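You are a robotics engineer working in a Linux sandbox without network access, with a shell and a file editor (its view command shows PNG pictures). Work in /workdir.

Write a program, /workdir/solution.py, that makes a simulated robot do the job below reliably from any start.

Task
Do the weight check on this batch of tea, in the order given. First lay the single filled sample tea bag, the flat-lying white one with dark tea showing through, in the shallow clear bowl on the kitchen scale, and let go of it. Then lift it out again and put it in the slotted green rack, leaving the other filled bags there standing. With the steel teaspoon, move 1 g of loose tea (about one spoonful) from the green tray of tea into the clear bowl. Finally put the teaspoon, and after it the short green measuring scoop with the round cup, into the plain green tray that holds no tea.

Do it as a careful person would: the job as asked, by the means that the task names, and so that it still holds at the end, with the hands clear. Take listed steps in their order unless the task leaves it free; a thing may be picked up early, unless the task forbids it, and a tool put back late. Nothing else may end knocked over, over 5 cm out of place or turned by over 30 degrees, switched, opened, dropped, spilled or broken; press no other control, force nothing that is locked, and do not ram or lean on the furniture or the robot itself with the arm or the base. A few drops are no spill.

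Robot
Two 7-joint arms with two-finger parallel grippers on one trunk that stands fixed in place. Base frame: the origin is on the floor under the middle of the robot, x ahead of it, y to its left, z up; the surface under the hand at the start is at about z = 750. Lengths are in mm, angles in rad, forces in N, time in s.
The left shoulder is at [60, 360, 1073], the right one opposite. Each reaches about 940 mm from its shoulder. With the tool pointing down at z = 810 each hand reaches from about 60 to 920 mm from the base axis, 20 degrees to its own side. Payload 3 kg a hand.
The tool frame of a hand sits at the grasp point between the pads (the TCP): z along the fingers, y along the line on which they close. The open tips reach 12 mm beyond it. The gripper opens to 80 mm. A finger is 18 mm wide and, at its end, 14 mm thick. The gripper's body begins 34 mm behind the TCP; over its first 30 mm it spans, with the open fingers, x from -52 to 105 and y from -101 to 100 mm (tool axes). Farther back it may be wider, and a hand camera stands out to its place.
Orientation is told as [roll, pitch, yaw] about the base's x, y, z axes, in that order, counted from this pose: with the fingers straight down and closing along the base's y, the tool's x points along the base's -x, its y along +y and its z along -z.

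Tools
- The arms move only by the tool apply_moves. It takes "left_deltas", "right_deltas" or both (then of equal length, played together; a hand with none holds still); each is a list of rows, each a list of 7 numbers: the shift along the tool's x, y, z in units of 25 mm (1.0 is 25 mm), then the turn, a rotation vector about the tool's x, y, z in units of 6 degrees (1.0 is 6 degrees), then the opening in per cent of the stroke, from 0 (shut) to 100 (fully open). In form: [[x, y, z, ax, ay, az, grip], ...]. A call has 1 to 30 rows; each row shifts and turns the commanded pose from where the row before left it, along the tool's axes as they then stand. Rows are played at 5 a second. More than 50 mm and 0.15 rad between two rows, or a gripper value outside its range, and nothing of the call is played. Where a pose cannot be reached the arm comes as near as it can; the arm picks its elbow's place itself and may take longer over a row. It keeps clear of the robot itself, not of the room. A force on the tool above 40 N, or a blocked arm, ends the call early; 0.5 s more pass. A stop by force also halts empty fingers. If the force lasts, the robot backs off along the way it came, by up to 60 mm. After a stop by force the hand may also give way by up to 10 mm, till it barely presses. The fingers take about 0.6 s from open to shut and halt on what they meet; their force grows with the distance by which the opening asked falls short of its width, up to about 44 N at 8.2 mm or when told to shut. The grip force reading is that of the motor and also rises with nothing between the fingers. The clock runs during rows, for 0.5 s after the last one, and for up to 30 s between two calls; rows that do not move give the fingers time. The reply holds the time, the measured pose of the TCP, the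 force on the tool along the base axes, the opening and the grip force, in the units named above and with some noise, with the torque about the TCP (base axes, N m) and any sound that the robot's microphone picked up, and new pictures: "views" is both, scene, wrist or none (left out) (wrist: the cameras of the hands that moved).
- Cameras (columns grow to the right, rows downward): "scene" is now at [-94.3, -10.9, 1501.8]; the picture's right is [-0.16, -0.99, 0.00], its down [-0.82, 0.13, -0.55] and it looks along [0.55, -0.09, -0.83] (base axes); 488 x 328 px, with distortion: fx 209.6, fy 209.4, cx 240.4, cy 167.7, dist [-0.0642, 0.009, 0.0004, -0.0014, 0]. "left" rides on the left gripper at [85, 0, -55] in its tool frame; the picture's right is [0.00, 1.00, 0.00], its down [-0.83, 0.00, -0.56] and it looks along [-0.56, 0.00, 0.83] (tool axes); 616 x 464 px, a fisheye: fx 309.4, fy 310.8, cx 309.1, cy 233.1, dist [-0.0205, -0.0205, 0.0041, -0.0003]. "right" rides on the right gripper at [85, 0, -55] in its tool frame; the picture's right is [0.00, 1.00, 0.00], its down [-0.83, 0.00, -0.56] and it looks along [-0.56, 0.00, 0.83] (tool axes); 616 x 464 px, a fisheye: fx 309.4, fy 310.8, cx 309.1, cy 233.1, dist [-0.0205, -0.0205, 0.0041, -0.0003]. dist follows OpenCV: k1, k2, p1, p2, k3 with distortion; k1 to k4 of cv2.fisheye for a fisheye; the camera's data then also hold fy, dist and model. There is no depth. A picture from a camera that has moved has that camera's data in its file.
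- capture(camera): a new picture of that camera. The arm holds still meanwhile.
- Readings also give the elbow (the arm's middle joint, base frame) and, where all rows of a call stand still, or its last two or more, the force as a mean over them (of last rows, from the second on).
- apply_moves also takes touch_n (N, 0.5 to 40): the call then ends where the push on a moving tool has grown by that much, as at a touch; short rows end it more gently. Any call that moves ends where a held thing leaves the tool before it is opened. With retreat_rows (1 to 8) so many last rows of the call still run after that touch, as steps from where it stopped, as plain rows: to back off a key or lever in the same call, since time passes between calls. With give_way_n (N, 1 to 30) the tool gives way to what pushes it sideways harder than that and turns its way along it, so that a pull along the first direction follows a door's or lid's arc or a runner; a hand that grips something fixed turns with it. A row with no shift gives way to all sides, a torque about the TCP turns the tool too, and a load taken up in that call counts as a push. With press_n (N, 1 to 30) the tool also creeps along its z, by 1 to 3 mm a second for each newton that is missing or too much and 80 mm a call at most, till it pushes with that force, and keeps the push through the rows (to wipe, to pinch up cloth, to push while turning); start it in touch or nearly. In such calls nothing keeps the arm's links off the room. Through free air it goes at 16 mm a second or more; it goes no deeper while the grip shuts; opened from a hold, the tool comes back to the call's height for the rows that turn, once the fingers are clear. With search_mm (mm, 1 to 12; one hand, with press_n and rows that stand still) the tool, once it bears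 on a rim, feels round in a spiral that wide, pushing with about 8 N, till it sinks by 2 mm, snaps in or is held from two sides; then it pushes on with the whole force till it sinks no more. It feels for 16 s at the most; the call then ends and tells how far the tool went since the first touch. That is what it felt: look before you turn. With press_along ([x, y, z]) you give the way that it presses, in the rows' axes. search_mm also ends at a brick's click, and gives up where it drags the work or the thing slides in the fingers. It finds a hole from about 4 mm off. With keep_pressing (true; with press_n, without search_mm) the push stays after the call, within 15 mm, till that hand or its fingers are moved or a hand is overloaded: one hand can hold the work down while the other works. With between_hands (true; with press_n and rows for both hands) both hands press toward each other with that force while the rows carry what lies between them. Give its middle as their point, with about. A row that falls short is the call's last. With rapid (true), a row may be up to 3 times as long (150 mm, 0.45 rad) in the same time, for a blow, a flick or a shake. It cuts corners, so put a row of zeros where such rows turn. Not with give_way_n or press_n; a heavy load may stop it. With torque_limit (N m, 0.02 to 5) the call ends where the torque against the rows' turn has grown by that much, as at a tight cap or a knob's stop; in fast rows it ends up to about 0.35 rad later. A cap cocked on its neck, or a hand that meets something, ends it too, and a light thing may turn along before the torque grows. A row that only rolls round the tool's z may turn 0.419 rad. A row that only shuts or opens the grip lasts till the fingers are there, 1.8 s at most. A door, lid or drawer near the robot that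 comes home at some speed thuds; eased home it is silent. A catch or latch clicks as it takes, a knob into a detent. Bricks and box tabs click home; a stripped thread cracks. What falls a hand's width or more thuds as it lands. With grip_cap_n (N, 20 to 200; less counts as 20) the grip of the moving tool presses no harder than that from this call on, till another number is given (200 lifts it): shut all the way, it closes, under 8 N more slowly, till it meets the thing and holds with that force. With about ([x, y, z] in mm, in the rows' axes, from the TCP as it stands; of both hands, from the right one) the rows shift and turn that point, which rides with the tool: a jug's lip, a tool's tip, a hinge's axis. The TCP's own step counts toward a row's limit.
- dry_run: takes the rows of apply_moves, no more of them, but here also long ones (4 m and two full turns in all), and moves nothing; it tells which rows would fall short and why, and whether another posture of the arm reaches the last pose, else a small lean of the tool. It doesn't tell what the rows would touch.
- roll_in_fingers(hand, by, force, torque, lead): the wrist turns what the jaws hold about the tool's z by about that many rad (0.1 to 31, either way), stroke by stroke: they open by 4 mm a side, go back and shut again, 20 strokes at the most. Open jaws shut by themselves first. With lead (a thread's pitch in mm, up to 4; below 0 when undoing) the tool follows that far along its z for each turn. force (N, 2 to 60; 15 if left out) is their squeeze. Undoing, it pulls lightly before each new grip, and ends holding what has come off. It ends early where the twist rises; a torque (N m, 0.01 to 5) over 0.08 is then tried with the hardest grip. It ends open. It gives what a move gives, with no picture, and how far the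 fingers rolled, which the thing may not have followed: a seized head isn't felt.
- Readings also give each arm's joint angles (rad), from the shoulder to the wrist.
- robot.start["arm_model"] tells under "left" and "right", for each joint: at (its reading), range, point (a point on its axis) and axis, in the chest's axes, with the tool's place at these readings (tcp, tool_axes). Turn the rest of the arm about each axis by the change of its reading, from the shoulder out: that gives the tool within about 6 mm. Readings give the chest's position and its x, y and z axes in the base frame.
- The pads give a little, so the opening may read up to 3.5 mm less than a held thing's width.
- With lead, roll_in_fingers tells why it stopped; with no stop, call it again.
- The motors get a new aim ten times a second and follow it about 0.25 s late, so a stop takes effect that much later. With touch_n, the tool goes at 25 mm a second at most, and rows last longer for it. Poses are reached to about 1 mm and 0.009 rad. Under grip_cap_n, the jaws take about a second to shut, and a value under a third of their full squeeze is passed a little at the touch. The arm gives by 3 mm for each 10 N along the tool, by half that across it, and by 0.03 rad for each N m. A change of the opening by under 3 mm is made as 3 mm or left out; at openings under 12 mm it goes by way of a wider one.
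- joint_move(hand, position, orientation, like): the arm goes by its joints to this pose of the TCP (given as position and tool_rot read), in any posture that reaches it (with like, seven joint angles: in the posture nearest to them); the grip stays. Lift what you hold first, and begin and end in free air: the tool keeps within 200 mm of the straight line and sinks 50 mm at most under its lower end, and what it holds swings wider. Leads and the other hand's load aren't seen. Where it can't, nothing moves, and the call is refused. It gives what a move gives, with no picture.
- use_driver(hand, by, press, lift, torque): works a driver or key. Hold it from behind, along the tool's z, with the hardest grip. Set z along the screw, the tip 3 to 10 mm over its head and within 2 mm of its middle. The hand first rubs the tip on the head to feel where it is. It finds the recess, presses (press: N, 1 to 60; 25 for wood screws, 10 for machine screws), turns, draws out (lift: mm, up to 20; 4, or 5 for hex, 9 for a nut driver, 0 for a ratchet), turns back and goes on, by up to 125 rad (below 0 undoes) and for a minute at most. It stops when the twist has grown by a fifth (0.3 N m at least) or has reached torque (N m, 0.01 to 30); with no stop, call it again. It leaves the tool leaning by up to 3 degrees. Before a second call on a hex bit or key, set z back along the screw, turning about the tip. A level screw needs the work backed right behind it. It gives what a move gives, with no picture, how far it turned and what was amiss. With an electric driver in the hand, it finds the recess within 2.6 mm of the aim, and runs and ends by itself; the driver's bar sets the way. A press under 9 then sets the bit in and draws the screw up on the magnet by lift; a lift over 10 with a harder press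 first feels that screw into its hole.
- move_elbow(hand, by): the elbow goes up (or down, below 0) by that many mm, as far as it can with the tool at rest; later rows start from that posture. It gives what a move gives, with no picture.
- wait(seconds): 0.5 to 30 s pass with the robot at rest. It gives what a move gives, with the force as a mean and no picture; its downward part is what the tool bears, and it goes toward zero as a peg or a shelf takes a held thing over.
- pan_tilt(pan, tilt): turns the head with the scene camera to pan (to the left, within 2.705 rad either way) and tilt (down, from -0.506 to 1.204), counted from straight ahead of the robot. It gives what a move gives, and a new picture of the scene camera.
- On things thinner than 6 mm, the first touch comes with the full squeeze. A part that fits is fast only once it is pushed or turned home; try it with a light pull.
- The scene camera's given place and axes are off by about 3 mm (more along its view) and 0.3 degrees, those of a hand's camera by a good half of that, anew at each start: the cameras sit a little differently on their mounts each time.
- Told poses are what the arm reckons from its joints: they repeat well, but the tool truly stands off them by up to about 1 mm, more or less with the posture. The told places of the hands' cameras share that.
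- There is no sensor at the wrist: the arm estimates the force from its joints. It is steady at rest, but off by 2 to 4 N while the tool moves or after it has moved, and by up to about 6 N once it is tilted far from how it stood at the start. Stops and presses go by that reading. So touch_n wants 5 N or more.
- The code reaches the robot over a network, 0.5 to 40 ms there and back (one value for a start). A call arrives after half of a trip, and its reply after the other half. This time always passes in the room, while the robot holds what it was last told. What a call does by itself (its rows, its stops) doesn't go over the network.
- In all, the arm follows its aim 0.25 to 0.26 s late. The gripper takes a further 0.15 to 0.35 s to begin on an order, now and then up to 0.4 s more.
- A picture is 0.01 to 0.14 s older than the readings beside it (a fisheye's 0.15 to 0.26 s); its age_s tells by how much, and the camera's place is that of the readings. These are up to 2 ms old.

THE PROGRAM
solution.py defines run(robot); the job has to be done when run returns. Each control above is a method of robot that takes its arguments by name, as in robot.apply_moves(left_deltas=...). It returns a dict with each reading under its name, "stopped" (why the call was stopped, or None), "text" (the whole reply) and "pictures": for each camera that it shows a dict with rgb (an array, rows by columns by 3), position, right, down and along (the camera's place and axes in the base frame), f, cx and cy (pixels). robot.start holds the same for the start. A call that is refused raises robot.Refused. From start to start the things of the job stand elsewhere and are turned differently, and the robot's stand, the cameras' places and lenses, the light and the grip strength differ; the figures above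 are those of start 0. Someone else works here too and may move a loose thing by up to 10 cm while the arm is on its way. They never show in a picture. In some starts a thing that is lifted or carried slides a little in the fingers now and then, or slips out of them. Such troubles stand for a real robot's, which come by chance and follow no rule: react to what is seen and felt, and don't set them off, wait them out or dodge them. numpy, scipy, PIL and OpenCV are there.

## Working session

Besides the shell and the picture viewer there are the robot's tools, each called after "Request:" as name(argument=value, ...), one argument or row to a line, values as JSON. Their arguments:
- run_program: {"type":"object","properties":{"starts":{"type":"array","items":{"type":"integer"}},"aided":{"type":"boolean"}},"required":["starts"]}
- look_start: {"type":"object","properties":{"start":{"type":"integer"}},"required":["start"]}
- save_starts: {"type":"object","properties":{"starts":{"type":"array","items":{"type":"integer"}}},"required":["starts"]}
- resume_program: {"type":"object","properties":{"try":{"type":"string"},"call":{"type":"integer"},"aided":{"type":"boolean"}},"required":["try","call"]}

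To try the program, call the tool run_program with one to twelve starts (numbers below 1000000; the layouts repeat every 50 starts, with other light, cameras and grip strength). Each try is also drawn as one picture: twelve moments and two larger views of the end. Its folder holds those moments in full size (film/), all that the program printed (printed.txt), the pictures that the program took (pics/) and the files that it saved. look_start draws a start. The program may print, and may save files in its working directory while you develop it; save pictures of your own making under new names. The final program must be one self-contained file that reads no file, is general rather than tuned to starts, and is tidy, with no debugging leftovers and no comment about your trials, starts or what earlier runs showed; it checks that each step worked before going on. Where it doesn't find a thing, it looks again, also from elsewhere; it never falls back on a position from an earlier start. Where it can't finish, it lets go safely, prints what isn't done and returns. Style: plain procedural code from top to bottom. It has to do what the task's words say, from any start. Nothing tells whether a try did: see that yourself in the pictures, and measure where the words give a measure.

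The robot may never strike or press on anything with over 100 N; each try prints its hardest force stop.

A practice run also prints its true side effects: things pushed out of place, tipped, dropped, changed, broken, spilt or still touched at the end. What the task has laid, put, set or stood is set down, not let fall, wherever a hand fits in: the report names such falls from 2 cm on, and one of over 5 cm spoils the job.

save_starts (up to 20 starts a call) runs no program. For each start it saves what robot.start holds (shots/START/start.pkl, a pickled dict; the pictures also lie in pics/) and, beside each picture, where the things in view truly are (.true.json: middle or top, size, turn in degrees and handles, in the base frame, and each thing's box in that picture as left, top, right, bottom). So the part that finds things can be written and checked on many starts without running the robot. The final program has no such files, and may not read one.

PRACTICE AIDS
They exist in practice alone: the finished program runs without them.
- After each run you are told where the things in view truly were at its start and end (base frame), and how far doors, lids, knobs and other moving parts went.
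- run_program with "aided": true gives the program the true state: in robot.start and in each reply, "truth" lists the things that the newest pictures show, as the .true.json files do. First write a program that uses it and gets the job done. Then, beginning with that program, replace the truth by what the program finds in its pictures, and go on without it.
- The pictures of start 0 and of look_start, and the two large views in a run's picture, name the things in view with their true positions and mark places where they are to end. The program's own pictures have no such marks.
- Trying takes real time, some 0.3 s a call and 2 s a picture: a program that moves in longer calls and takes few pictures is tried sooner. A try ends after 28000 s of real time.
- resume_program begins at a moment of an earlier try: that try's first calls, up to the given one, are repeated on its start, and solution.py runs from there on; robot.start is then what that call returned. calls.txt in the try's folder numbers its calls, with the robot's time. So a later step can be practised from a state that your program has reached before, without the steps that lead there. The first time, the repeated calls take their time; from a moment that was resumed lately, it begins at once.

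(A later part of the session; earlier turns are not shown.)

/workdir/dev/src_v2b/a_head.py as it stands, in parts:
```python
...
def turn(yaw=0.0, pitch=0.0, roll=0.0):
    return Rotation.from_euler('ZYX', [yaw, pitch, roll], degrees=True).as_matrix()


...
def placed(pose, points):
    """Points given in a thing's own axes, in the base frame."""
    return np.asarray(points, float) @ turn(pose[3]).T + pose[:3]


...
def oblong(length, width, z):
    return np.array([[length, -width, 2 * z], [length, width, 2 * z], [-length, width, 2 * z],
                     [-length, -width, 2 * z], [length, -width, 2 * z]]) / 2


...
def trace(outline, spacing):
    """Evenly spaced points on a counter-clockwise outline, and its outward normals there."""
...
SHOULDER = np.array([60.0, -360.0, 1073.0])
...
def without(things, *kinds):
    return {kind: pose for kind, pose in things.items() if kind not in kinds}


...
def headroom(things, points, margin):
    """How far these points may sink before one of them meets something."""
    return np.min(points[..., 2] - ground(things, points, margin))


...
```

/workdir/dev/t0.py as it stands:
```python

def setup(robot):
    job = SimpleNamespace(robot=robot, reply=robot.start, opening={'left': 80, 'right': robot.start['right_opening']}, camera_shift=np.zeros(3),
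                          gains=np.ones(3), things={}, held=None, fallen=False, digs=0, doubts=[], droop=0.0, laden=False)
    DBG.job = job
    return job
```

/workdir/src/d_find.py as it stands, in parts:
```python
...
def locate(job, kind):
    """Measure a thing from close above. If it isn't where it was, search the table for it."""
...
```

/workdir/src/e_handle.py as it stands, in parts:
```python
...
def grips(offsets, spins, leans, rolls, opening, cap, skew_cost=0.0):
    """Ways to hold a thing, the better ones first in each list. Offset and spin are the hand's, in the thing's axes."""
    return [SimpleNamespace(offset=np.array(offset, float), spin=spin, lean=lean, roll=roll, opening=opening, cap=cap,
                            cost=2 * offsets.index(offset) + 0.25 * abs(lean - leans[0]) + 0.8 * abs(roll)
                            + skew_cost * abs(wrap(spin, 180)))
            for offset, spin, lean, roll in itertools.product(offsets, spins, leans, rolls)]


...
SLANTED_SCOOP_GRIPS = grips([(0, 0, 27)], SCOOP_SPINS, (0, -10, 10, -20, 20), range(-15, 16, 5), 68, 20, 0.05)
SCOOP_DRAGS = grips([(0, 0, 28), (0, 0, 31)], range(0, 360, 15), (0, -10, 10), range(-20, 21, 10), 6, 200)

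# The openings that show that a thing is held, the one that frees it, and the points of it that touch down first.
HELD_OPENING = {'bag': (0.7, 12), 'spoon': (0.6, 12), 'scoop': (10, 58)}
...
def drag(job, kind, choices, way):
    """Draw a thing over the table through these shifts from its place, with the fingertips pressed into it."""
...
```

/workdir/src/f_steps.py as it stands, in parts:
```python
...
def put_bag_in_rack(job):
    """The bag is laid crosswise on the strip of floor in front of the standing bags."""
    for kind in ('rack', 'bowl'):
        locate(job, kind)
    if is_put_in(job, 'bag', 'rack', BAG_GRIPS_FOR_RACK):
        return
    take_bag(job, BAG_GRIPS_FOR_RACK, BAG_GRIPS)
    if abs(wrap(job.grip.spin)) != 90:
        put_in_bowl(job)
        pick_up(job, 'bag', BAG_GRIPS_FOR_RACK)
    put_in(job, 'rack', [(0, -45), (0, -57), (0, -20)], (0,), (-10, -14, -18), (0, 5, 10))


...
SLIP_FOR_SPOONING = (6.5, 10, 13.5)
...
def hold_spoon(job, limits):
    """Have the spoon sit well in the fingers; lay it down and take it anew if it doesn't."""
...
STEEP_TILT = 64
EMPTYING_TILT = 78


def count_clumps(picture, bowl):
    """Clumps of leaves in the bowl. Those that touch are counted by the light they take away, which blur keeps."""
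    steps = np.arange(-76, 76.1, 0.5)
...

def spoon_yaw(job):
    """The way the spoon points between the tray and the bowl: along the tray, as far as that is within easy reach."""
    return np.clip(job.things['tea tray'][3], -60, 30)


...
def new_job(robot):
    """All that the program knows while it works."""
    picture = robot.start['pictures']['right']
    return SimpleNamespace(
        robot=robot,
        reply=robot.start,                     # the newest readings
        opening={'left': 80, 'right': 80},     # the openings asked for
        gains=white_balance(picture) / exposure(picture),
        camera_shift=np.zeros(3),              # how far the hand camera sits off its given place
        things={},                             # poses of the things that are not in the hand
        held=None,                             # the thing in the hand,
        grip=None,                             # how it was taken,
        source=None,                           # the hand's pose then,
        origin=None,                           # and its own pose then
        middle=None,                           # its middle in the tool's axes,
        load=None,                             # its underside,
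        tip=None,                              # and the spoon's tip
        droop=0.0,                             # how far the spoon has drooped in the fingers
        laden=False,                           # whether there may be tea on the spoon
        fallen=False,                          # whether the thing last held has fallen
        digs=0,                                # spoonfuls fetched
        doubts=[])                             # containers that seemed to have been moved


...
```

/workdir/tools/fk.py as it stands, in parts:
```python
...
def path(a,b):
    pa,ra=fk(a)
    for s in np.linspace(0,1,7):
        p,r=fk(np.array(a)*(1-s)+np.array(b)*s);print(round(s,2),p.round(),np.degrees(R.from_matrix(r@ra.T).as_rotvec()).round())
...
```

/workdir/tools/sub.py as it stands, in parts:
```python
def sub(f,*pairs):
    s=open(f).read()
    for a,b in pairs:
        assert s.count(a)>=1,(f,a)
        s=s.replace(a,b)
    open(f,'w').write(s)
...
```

View /workdir/runs/087_start46/film.png

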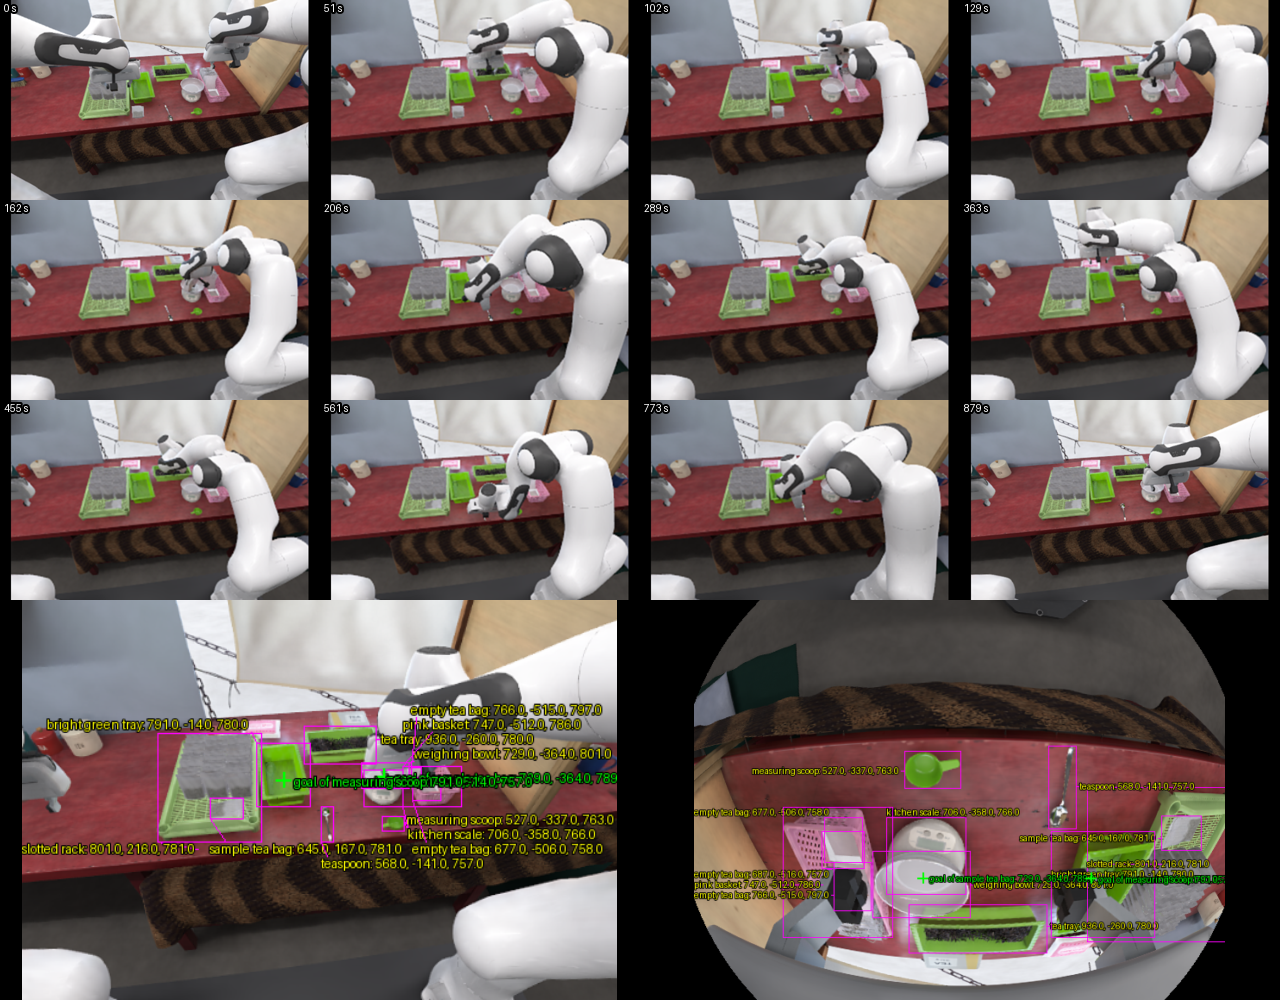

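```bash
cd /workdir; cat runs/087_start46/printed.txt; ls runs/087_start46/pics | wc -l; ls runs/087_start46/pics | tail -5; ls runs/087_start46/film; tail -n 200 runs/087_start46/calls.txt | cut -c1-150 | head -5; cat dev/dbg.py
```

```text
dose_tea: the tea cannot be reached
dose_tea: the tea cannot be reached
dose_tea: the tea cannot be reached
dose_tea: the tea cannot be reached
dose_tea: the tea cannot be reached
dose_tea: the tea cannot be reached
dose_tea: the tea cannot be reached
dose_tea: the tea cannot be reached
dose_tea: the tea cannot be reached
dose_tea: the tea cannot be reached
dose_tea: the tea cannot be reached
dose_tea: the tea cannot be reached
not done: spoon 1 g of tea into the bowl; put the teaspoon in the plain tray; put the scoop in the plain tray
254
613_right.png
623_right.json
623_right.png
627_right.json
627_right.png
00_0s.png
01_51s.png
02_102s.png
03_129s.png
04_162s.png
05_206s.png
06_289s.png
07_363s.png
08_455s.png
09_561s.png
10_773s.png
11_879s.png
386 578.7 s apply_moves
387 585.2 s apply_moves
388 585.9 s apply_moves
389 585.9 s capture
390 589.0 s apply_moves


# ---- debugging wrapper (dev only)
import pickle, sys, functools
np.set_printoptions(precision=1, suppress=True, linewidth=200)
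DBG = SimpleNamespace(n=0, truth=None, job=None, log=open('log.txt', 'w', buffering=1), depth=0)
NAME={'tea tray':'tea tray','plain tray':'bright green tray','rack':'slotted rack','basket':'pink basket','bowl':'weighing bowl','bag':'sample tea bag','spoon':'teaspoon','scoop':'measuring scoop'}
def log(*a):
    t = DBG.job.reply['t'] if DBG.job else 0
    print('%6.1f' % t, ' ' * DBG.depth, *a, file=DBG.log)
def truepose(k):
    for t in DBG.truth or []:
        if t['name']==NAME[k]:
            c=np.array([*t['centre'],t.get('yaw',0)],float)
            if k in('tea tray','plain tray','rack','basket','bowl'): c[3]+=90
            if k=='bag': c[3]-=90
            if k=='rack': c[0]-=163
            if k=='scoop': c[:3]=placed(c,[-11.7,0,0])
            return c, t.get('tilt')
def look(job):
    DBG.job = job
    ease_arm(job)
    move(job, [], rest=1)
    r = job.robot.capture(camera='right'); picture = r['pictures']['right']
    DBG.n += 1; DBG.truth = r.get('truth')
    f = sys._getframe(1)
    picture = shifted_camera(picture, job.camera_shift)
    d = dict(picture); d['truth'] = DBG.truth; d['last'] = {k: v for k, v in job.reply.items() if k not in ('pictures', 'truth')}; d['side'] = 'right'
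    d['things'] = dict(job.things); d['hand'] = hand_pose(job); d['shift'] = job.camera_shift; d['gains'] = job.gains
    pickle.dump(d, open(f'p{DBG.n:03d}_{f.f_code.co_name}.pkl', 'wb'))
    picture['maps'] = colour_maps(picture, job.gains, job.reply['right_opening'])
    return picture
def fmt(v):
    if isinstance(v, SimpleNamespace): return 'job' if hasattr(v, 'robot') else 'grip(%s spin %s lean %s roll %s)' % (v.offset, v.spin, v.lean, v.roll)
    if isinstance(v, dict): return 'pic'
    if callable(v): return v.__name__
    if isinstance(v, list) and v and isinstance(v[0], SimpleNamespace): return '..'
    if isinstance(v, str) and v.startswith('stopped'): return v[:70]
    if isinstance(v, (list, range)) and len(v) > 4 or isinstance(v, np.ndarray) and v.size > 6: return '..'
    if isinstance(v, float): return '%.2f' % v
    if isinstance(v, tuple): return '(' + ' '.join(fmt(x) for x in v) + ')'
    return str(v)
def traced(name, after=None):
    fn = globals()[name]
    @functools.wraps(fn)
    def w(job, *a, **k):
        DBG.job = job; DBG.depth += 1
        try: r = fn(job, *a, **k)
        except Exception as e:
            DBG.depth -= 1; log(name, *map(fmt, a), '!!', repr(e)[:200]); raise
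        DBG.depth -= 1
        extra = after(job, r, *a) if after else ''
        if extra is not None: log(name, *map(fmt, a), '->', fmt(r), extra)
        return r
    globals()[name] = w
def _spot(job, r, pic, kind, middle, reach):
    if reach > 200: return None
    t = truepose(kind)
    if not t: return 'p%d' % DBG.n
    e = r[0] - t[0]; e[3] = wrap(e[3]); return 'p%d err %s tilt %s' % (DBG.n, e[[0, 1, 3]], t[1])
def _state(job, r, *a): return 'hand %s open %.1f f %.0f elbow %s' % (hand_pose(job), job.reply['right_opening'], job.reply['right_finger_force'], np.array(job.reply['right_elbow']).round())
def _meas(job, r, *a):
    t = truepose('spoon'); h = hand_pose(job)
    if not t or r is None: return 'p%d' % DBG.n
    return 'p%d truetilt %s mytilt %.1f open %.1f' % (DBG.n, t[1], 20 + r[1] - h[4], job.reply['right_opening'])
def _move(job, r, goals, *a):
    return None if not r else 'hand %s F %s open %.1f' % (hand_pose(job), job.reply['right_force'], job.reply['right_opening'])
traced('spot', _spot); traced('move', _move); traced('check_in_passing', lambda j, r, *a: None)
traced('survey', lambda j, r, *a: str({k: v.round().tolist() for k, v in j.things.items()}))
traced('calibrate_camera', lambda j, r: 'shift %s bowl err %s' % (j.camera_shift, truepose('bowl') and (j.things['bowl'] - truepose('bowl')[0])[:2]))
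for n in ('pick_up', 'set_down', 'recover', 'approach'): traced(n, _state)
traced('measure_spoon', _meas); traced('weigh_by_eye', lambda j, r: 'clumps %.1f p%d' % (r / CLUMP_GRAMS, DBG.n))
traced('roll_of_spoon', lambda j, r: 'tilt %s' % (truepose('spoon') or [0, None])[1])
for n in ('drag', 'turn_spoon_over', 'choose_grip', 'choose_drop', 'dig', 'pour', 'park_spoon', 'persist'): traced(n)
traced('unwind', lambda j, r: 'joints %s hand %s' % (np.round(j.reply['right_joint angles'], 2).tolist(), hand_pose(j)))
traced('change_posture', lambda j, r, *a: 'joints %s hand %s' % (np.round(j.reply['right_joint angles'], 2).tolist(), hand_pose(j)))
```

```bash
cd /workdir; grep -n "wrap\|def " src/b_vision.py; cat tools/sub.py; python3 - <<'E'
import sys; sys.path.insert(0,'tools')
from sub import sub
sub('src/e_handle.py',("""range(-20, 21, 10), 6, 200)
""","""range(-20, 21, 10), 6, 200)
TRAY_DRAGS = grips([(0, -40, 70)], (90, -90), (-15, 15, -20, 20), (0,), 80, 200)
"""))
sub('src/f_steps.py',("""EMPTYING_TILT = 78
""","""EMPTYING_TILT = 78
# How far the tea tray may be drawn from its place, and how far the fingers go before they meet its wall.
TRAY_PULL = 42
TRAY_PLAY = 15
"""),
('''def spoon_yaw(job):''','''def draw_tea_closer(job):
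    """If the tea tray stands crosswise and far off, hook the fingers behind its near wall and draw it in a little."""
    tray, others, pull = job.things['tea tray'], without(job.things, 'tea tray'), 0
    inward, rim = turn(tray[3]) @ [0, -1, 0], placed(tray, trace(oblong(290, 150, 50), 10)[0])
    while job.drawn + pull < TRAY_PULL and headroom(others, rim + pull * inward, 2) > 0:
        pull += 1
    if (SHOULDER - tray[:3]) @ inward > 850 and pull > 5:
        try:
            drag(job, 'tea tray', TRAY_DRAGS, np.outer([TRAY_PLAY + pull, TRAY_PLAY + pull - 6], inward[:2]))
            locate(job, 'tea tray')
        finally:
            job.drawn += np.linalg.norm(job.things['tea tray'][:2] - tray[:2])


def spoon_yaw(job):'''),
("""        locate(job, kind)
    hold_spoon(job, SLIP_FOR_SPOONING)
""","""        locate(job, kind)
    draw_tea_closer(job)
    hold_spoon(job, SLIP_FOR_SPOONING)
"""),
("""        digs=0,                                # spoonfuls fetched
""","""        digs=0,                                # spoonfuls fetched
        drawn=0.0,                             # how far the tea tray has been drawn in
"""))
sub('dev/t0.py',("digs=0,","digs=0, drawn=0.0,"))
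E
tools/build.sh dbg
```

```text
5:def project(picture, points):
14:def sample(picture, image, points):
21:def white_balance(picture):
29:def exposure(picture):
36:def colour_maps(picture, gains, opening):
73:def likeness(picture, kind, pose):
79:def sharpen(picture, kind, pose):
81:    def shifted(step):
89:def search(picture, kind, middle, reach, supports):
110:        found.append((total[at], np.array([*floor[at], wrap(yaw + 45, period) - 45 if period > 1 else 0])))
def sub(f,*pairs):
    s=open(f).read()
    for a,b in pairs:
        assert s.count(a)>=1,(f,a)
        s=s.replace(a,b)
    open(f,'w').write(s)
def cut(f,a,b,new):
    s=open(f).read(); i=s.index(a); j=s.index(b,i); open(f,'w').write(s[:i]+new+s[j:])
1402 solution.py
```

Request:
run_program(
  starts=[46,96,146,77],
  aided=true,
)

```text
start 46: the program ran to its end; ended at 605 s after 369 calls; force stops 0; side effects: none; picture: runs/088_start46/film.png
truly, at the start (base frame, mm): sample tea bag middle [590.0, 17.0, 757.0], turned -90.0 degrees; weighing bowl middle [729.0, -364.0, 801.0], turned -90.0 degrees; slotted rack middle [801.0, 215.0, 781.0], turned -90.0 degrees; teaspoon middle [554.0, -168.0, 757.0], turned -174.0 degrees; tea tray middle [936.0, -260.0, 780.0], turned 1.0 degrees; bright green tray middle [791.0, -14.0, 780.0], turned -87.0 degrees; measuring scoop middle [527.0, -337.0, 763.0], turned 104.0 degrees; filled tea bag middle [703.0, 123.0, 825.0], turned -89.0 degrees; filled tea bag middle [723.0, 124.0, 825.0], turned -90.0 degrees; filled tea bag middle [710.0, 200.0, 825.0], turned -89.0 degrees; filled tea bag middle [740.0, 123.0, 824.0], turned -89.0 degrees; filled tea bag middle [727.0, 199.0, 826.0], turned -91.0 degrees; kitchen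 scale middle [706.0, -358.0, 766.0], turned -105.0 degrees; empty tea bag middle [676.0, -502.0, 756.0]; empty tea bag middle [677.0, -506.0, 758.0]; filled tea bag middle [757.0, 122.0, 826.0], turned -90.0 degrees
truly, at the end (base frame, mm): sample tea bag middle [641.0, 165.0, 781.0]; weighing bowl middle [729.0, -364.0, 801.0], turned -90.0 degrees; slotted rack middle [801.0, 216.0, 781.0], turned -90.0 degrees; teaspoon middle [799.0, -39.0, 761.0], turned 3.0 degrees; tea tray middle [894.0, -261.0, 780.0], turned 0.0 degrees; bright green tray middle [791.0, -14.0, 780.0], turned -87.0 degrees; measuring scoop middle [721.0, -3.0, 767.0], turned 74.0 degrees; kitchen scale middle [706.0, -358.0, 766.0], turned -105.0 degrees; empty tea bag middle [677.0, -506.0, 758.0]; empty tea bag middle [687.0, -516.0, 757.0]; pink basket middle [747.0, -512.0, 786.0], turned -91.0 degrees; empty tea bag middle [766.0, -515.0, 797.0]
truly, parts that move: tare button slides from 0 (shut) to 2 (open) mm: -0 at the start, -0 to -0 on the way, -0 at the end; power button slides from 0 (shut) to 2 (open) mm: -0 at the start, -0 to -0 on the way, -0 at the end
tea in the bowl: about 1.01 g
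done

start 96: the program ran to its end; ended at 1417 s after 854 calls; force stops 0; side effects: none; picture: runs/088_start96/film.png
truly, at the start (base frame, mm): sample tea bag middle [590.0, 17.0, 757.0], turned -90.0 degrees; weighing bowl middle [729.0, -364.0, 801.0], turned -90.0 degrees; slotted rack middle [801.0, 215.0, 781.0], turned -90.0 degrees; teaspoon middle [554.0, -168.0, 757.0], turned -174.0 degrees; tea tray middle [936.0, -260.0, 780.0], turned 1.0 degrees; bright green tray middle [791.0, -14.0, 780.0], turned -87.0 degrees; measuring scoop middle [527.0, -337.0, 763.0], turned 104.0 degrees; filled tea bag middle [703.0, 123.0, 825.0], turned -89.0 degrees; filled tea bag middle [710.0, 200.0, 825.0], turned -89.0 degrees; filled tea bag middle [723.0, 124.0, 825.0], turned -90.0 degrees; filled tea bag middle [727.0, 199.0, 826.0], turned -91.0 degrees; filled tea bag middle [740.0, 123.0, 824.0], turned -89.0 degrees; filled tea bag middle [747.0, 199.0, 824.0], turned -89.0 degrees; filled tea bag middle [717.0, 274.0, 826.0], turned -89.0 degrees; filled tea bag middle [757.0, 122.0, 826.0], turned -90.0 degrees; filled tea bag middle [765.0, 197.0, 825.0], turned -89.0 degrees
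truly, at the end (base frame, mm): sample tea bag middle [645.0, 164.0, 781.0]; weighing bowl middle [730.0, -364.0, 801.0], turned -90.0 degrees; slotted rack middle [801.0, 216.0, 781.0], turned -90.0 degrees; teaspoon middle [800.0, -39.0, 761.0], turned 3.0 degrees; tea tray middle [891.0, -261.0, 780.0], turned 2.0 degrees; bright green tray middle [791.0, -14.0, 780.0], turned -87.0 degrees; measuring scoop middle [724.0, -6.0, 767.0], turned 73.0 degrees; tare button middle [639.0, -351.0, 772.0], slid to -0.0 (shut 0.0, open 2.0); power button middle [645.0, -331.0, 772.0], slid to -0.0 (shut 0.0, open 2.0); kitchen scale middle [706.0, -358.0, 766.0], turned -105.0 degrees; empty tea bag middle [677.0, -506.0, 758.0]; empty tea bag middle [687.0, -516.0, 757.0]; pink basket middle [747.0, -512.0, 786.0], turned -91.0 degrees; empty tea bag middle [766.0, -515.0, 797.0]
truly, parts that move: tare button slides from 0 (shut) to 2 (open) mm: -0 at the start, -0 to -0 on the way, -0 at the end; power button slides from 0 (shut) to 2 (open) mm: -0 at the start, -0 to -0 on the way, -0 at the end
dose_tea: stopped in row 7 (right hand): the held thing left the tool; the commanded pose is now the measured one
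dose_tea: stopped in row 5 (right hand): the held thing left the tool; the commanded pose is now the measured one
dose_tea: stopped in row 5 (right hand): the held thing left the tool; the commanded pose is now the measured one
tea in the bowl: about 1.01 g
done

start 146: the program ran to its end; ended at 1640 s after 940 calls; force stops 0; side effects: none; picture: runs/088_start146/film.png
truly, at the start (base frame, mm): sample tea bag middle [590.0, 17.0, 757.0], turned -90.0 degrees; weighing bowl middle [729.0, -364.0, 801.0], turned -90.0 degrees; slotted rack middle [801.0, 215.0, 781.0], turned -90.0 degrees; teaspoon middle [554.0, -168.0, 757.0], turned -174.0 degrees; tea tray middle [936.0, -260.0, 780.0], turned 0.0 degrees; bright green tray middle [791.0, -14.0, 780.0], turned -87.0 degrees; measuring scoop middle [527.0, -337.0, 763.0], turned 103.0 degrees; filled tea bag middle [703.0, 123.0, 825.0], turned -89.0 degrees; filled tea bag middle [710.0, 199.0, 825.0], turned -89.0 degrees; filled tea bag middle [723.0, 123.0, 825.0], turned -90.0 degrees; filled tea bag middle [727.0, 198.0, 826.0], turned -91.0 degrees; filled tea bag middle [740.0, 123.0, 824.0], turned -89.0 degrees; filled tea bag middle [748.0, 199.0, 824.0], turned -89.0 degrees; filled tea bag middle [717.0, 274.0, 826.0], turned -89.0 degrees; filled tea bag middle [757.0, 122.0, 826.0], turned -90.0 degrees; filled tea bag middle [765.0, 197.0, 825.0], turned -89.0 degrees
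truly, at the end (base frame, mm): sample tea bag middle [643.0, 166.0, 781.0]; weighing bowl middle [729.0, -365.0, 801.0], turned -90.0 degrees; slotted rack middle [801.0, 215.0, 781.0], turned -90.0 degrees; teaspoon middle [800.0, -40.0, 761.0], turned 3.0 degrees; tea tray middle [891.0, -261.0, 780.0], turned 1.0 degrees; bright green tray middle [791.0, -14.0, 780.0], turned -87.0 degrees; measuring scoop middle [720.0, -4.0, 767.0], turned 75.0 degrees; tare button middle [639.0, -351.0, 772.0], slid to -0.0 (shut 0.0, open 2.0); power button middle [645.0, -331.0, 772.0], slid to -0.0 (shut 0.0, open 2.0); kitchen scale middle [706.0, -358.0, 766.0], turned -105.0 degrees; empty tea bag middle [677.0, -507.0, 758.0]; empty tea bag middle [687.0, -516.0, 757.0]; pink basket middle [747.0, -513.0, 786.0], turned -91.0 degrees; empty tea bag middle [766.0, -516.0, 797.0]
truly, parts that move: tare button slides from 0 (shut) to 2 (open) mm: -0 at the start, -0 to -0 on the way, -0 at the end; power button slides from 0 (shut) to 2 (open) mm: -0 at the start, -0 to -0 on the way, -0 at the end
tea in the bowl: about 0.92 g
done

start 77: the program ran to its end; ended at 525 s after 331 calls; force stops 0; side effects: none; picture: runs/088_start77/film.png
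truly, at the start (base frame, mm): sample tea bag middle [540.0, 67.0, 757.0], turned -90.0 degrees; weighing bowl middle [679.0, -314.0, 801.0], turned -90.0 degrees; slotted rack middle [751.0, 265.0, 781.0], turned -90.0 degrees; teaspoon middle [500.0, -68.0, 757.0], turned 137.0 degrees; tea tray middle [880.0, -219.0, 780.0], turned 0.0 degrees; bright green tray middle [741.0, 36.0, 780.0], turned -87.0 degrees; measuring scoop middle [475.0, -311.0, 763.0], turned 5.0 degrees; tare button middle [589.0, -301.0, 772.0], slid to -0.0 (shut 0.0, open 2.0); power button middle [595.0, -281.0, 772.0], slid to -0.0 (shut 0.0, open 2.0); kitchen scale middle [656.0, -308.0, 766.0], turned -105.0 degrees; filled tea bag middle [673.0, 174.0, 825.0], turned -90.0 degrees; filled tea bag middle [653.0, 173.0, 825.0], turned -89.0 degrees; filled tea bag middle [690.0, 173.0, 824.0], turned -89.0 degrees; filled tea bag middle [707.0, 172.0, 826.0], turned -90.0 degrees; filled tea bag middle [728.0, 173.0, 825.0], turned -91.0 degrees; filled tea bag middle [745.0, 173.0, 825.0], turned -90.0 degrees
truly, at the end (base frame, mm): sample tea bag middle [591.0, 216.0, 781.0]; weighing bowl middle [679.0, -314.0, 801.0], turned -90.0 degrees; slotted rack middle [751.0, 266.0, 781.0], turned -90.0 degrees; teaspoon middle [764.0, 12.0, 761.0], turned 3.0 degrees; tea tray middle [880.0, -219.0, 780.0], turned 0.0 degrees; bright green tray middle [741.0, 36.0, 780.0], turned -87.0 degrees; measuring scoop middle [672.0, 45.0, 767.0], turned 56.0 degrees; tare button middle [589.0, -301.0, 772.0], slid to -0.0 (shut 0.0, open 2.0); power button middle [595.0, -281.0, 772.0], slid to -0.0 (shut 0.0, open 2.0); kitchen scale middle [656.0, -308.0, 766.0], turned -105.0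 degrees; empty tea bag middle [626.0, -452.0, 756.0]; empty tea bag middle [627.0, -456.0, 758.0]; empty tea bag middle [637.0, -466.0, 757.0]; pink basket middle [697.0, -462.0, 786.0], turned -91.0 degrees; empty tea bag middle [716.0, -465.0, 797.0]; bag bundle middle [745.0, -464.0, 798.0], turned -91.0 degrees
truly, parts that move: tare button slides from 0 (shut) to 2 (open) mm: -0 at the start, -0 to -0 on the way, -0 at the end; power button slides from 0 (shut) to 2 (open) mm: -0 at the start, -0 to -0 on the way, -0 at the end
tea in the bowl: about 1.09 g
done
```

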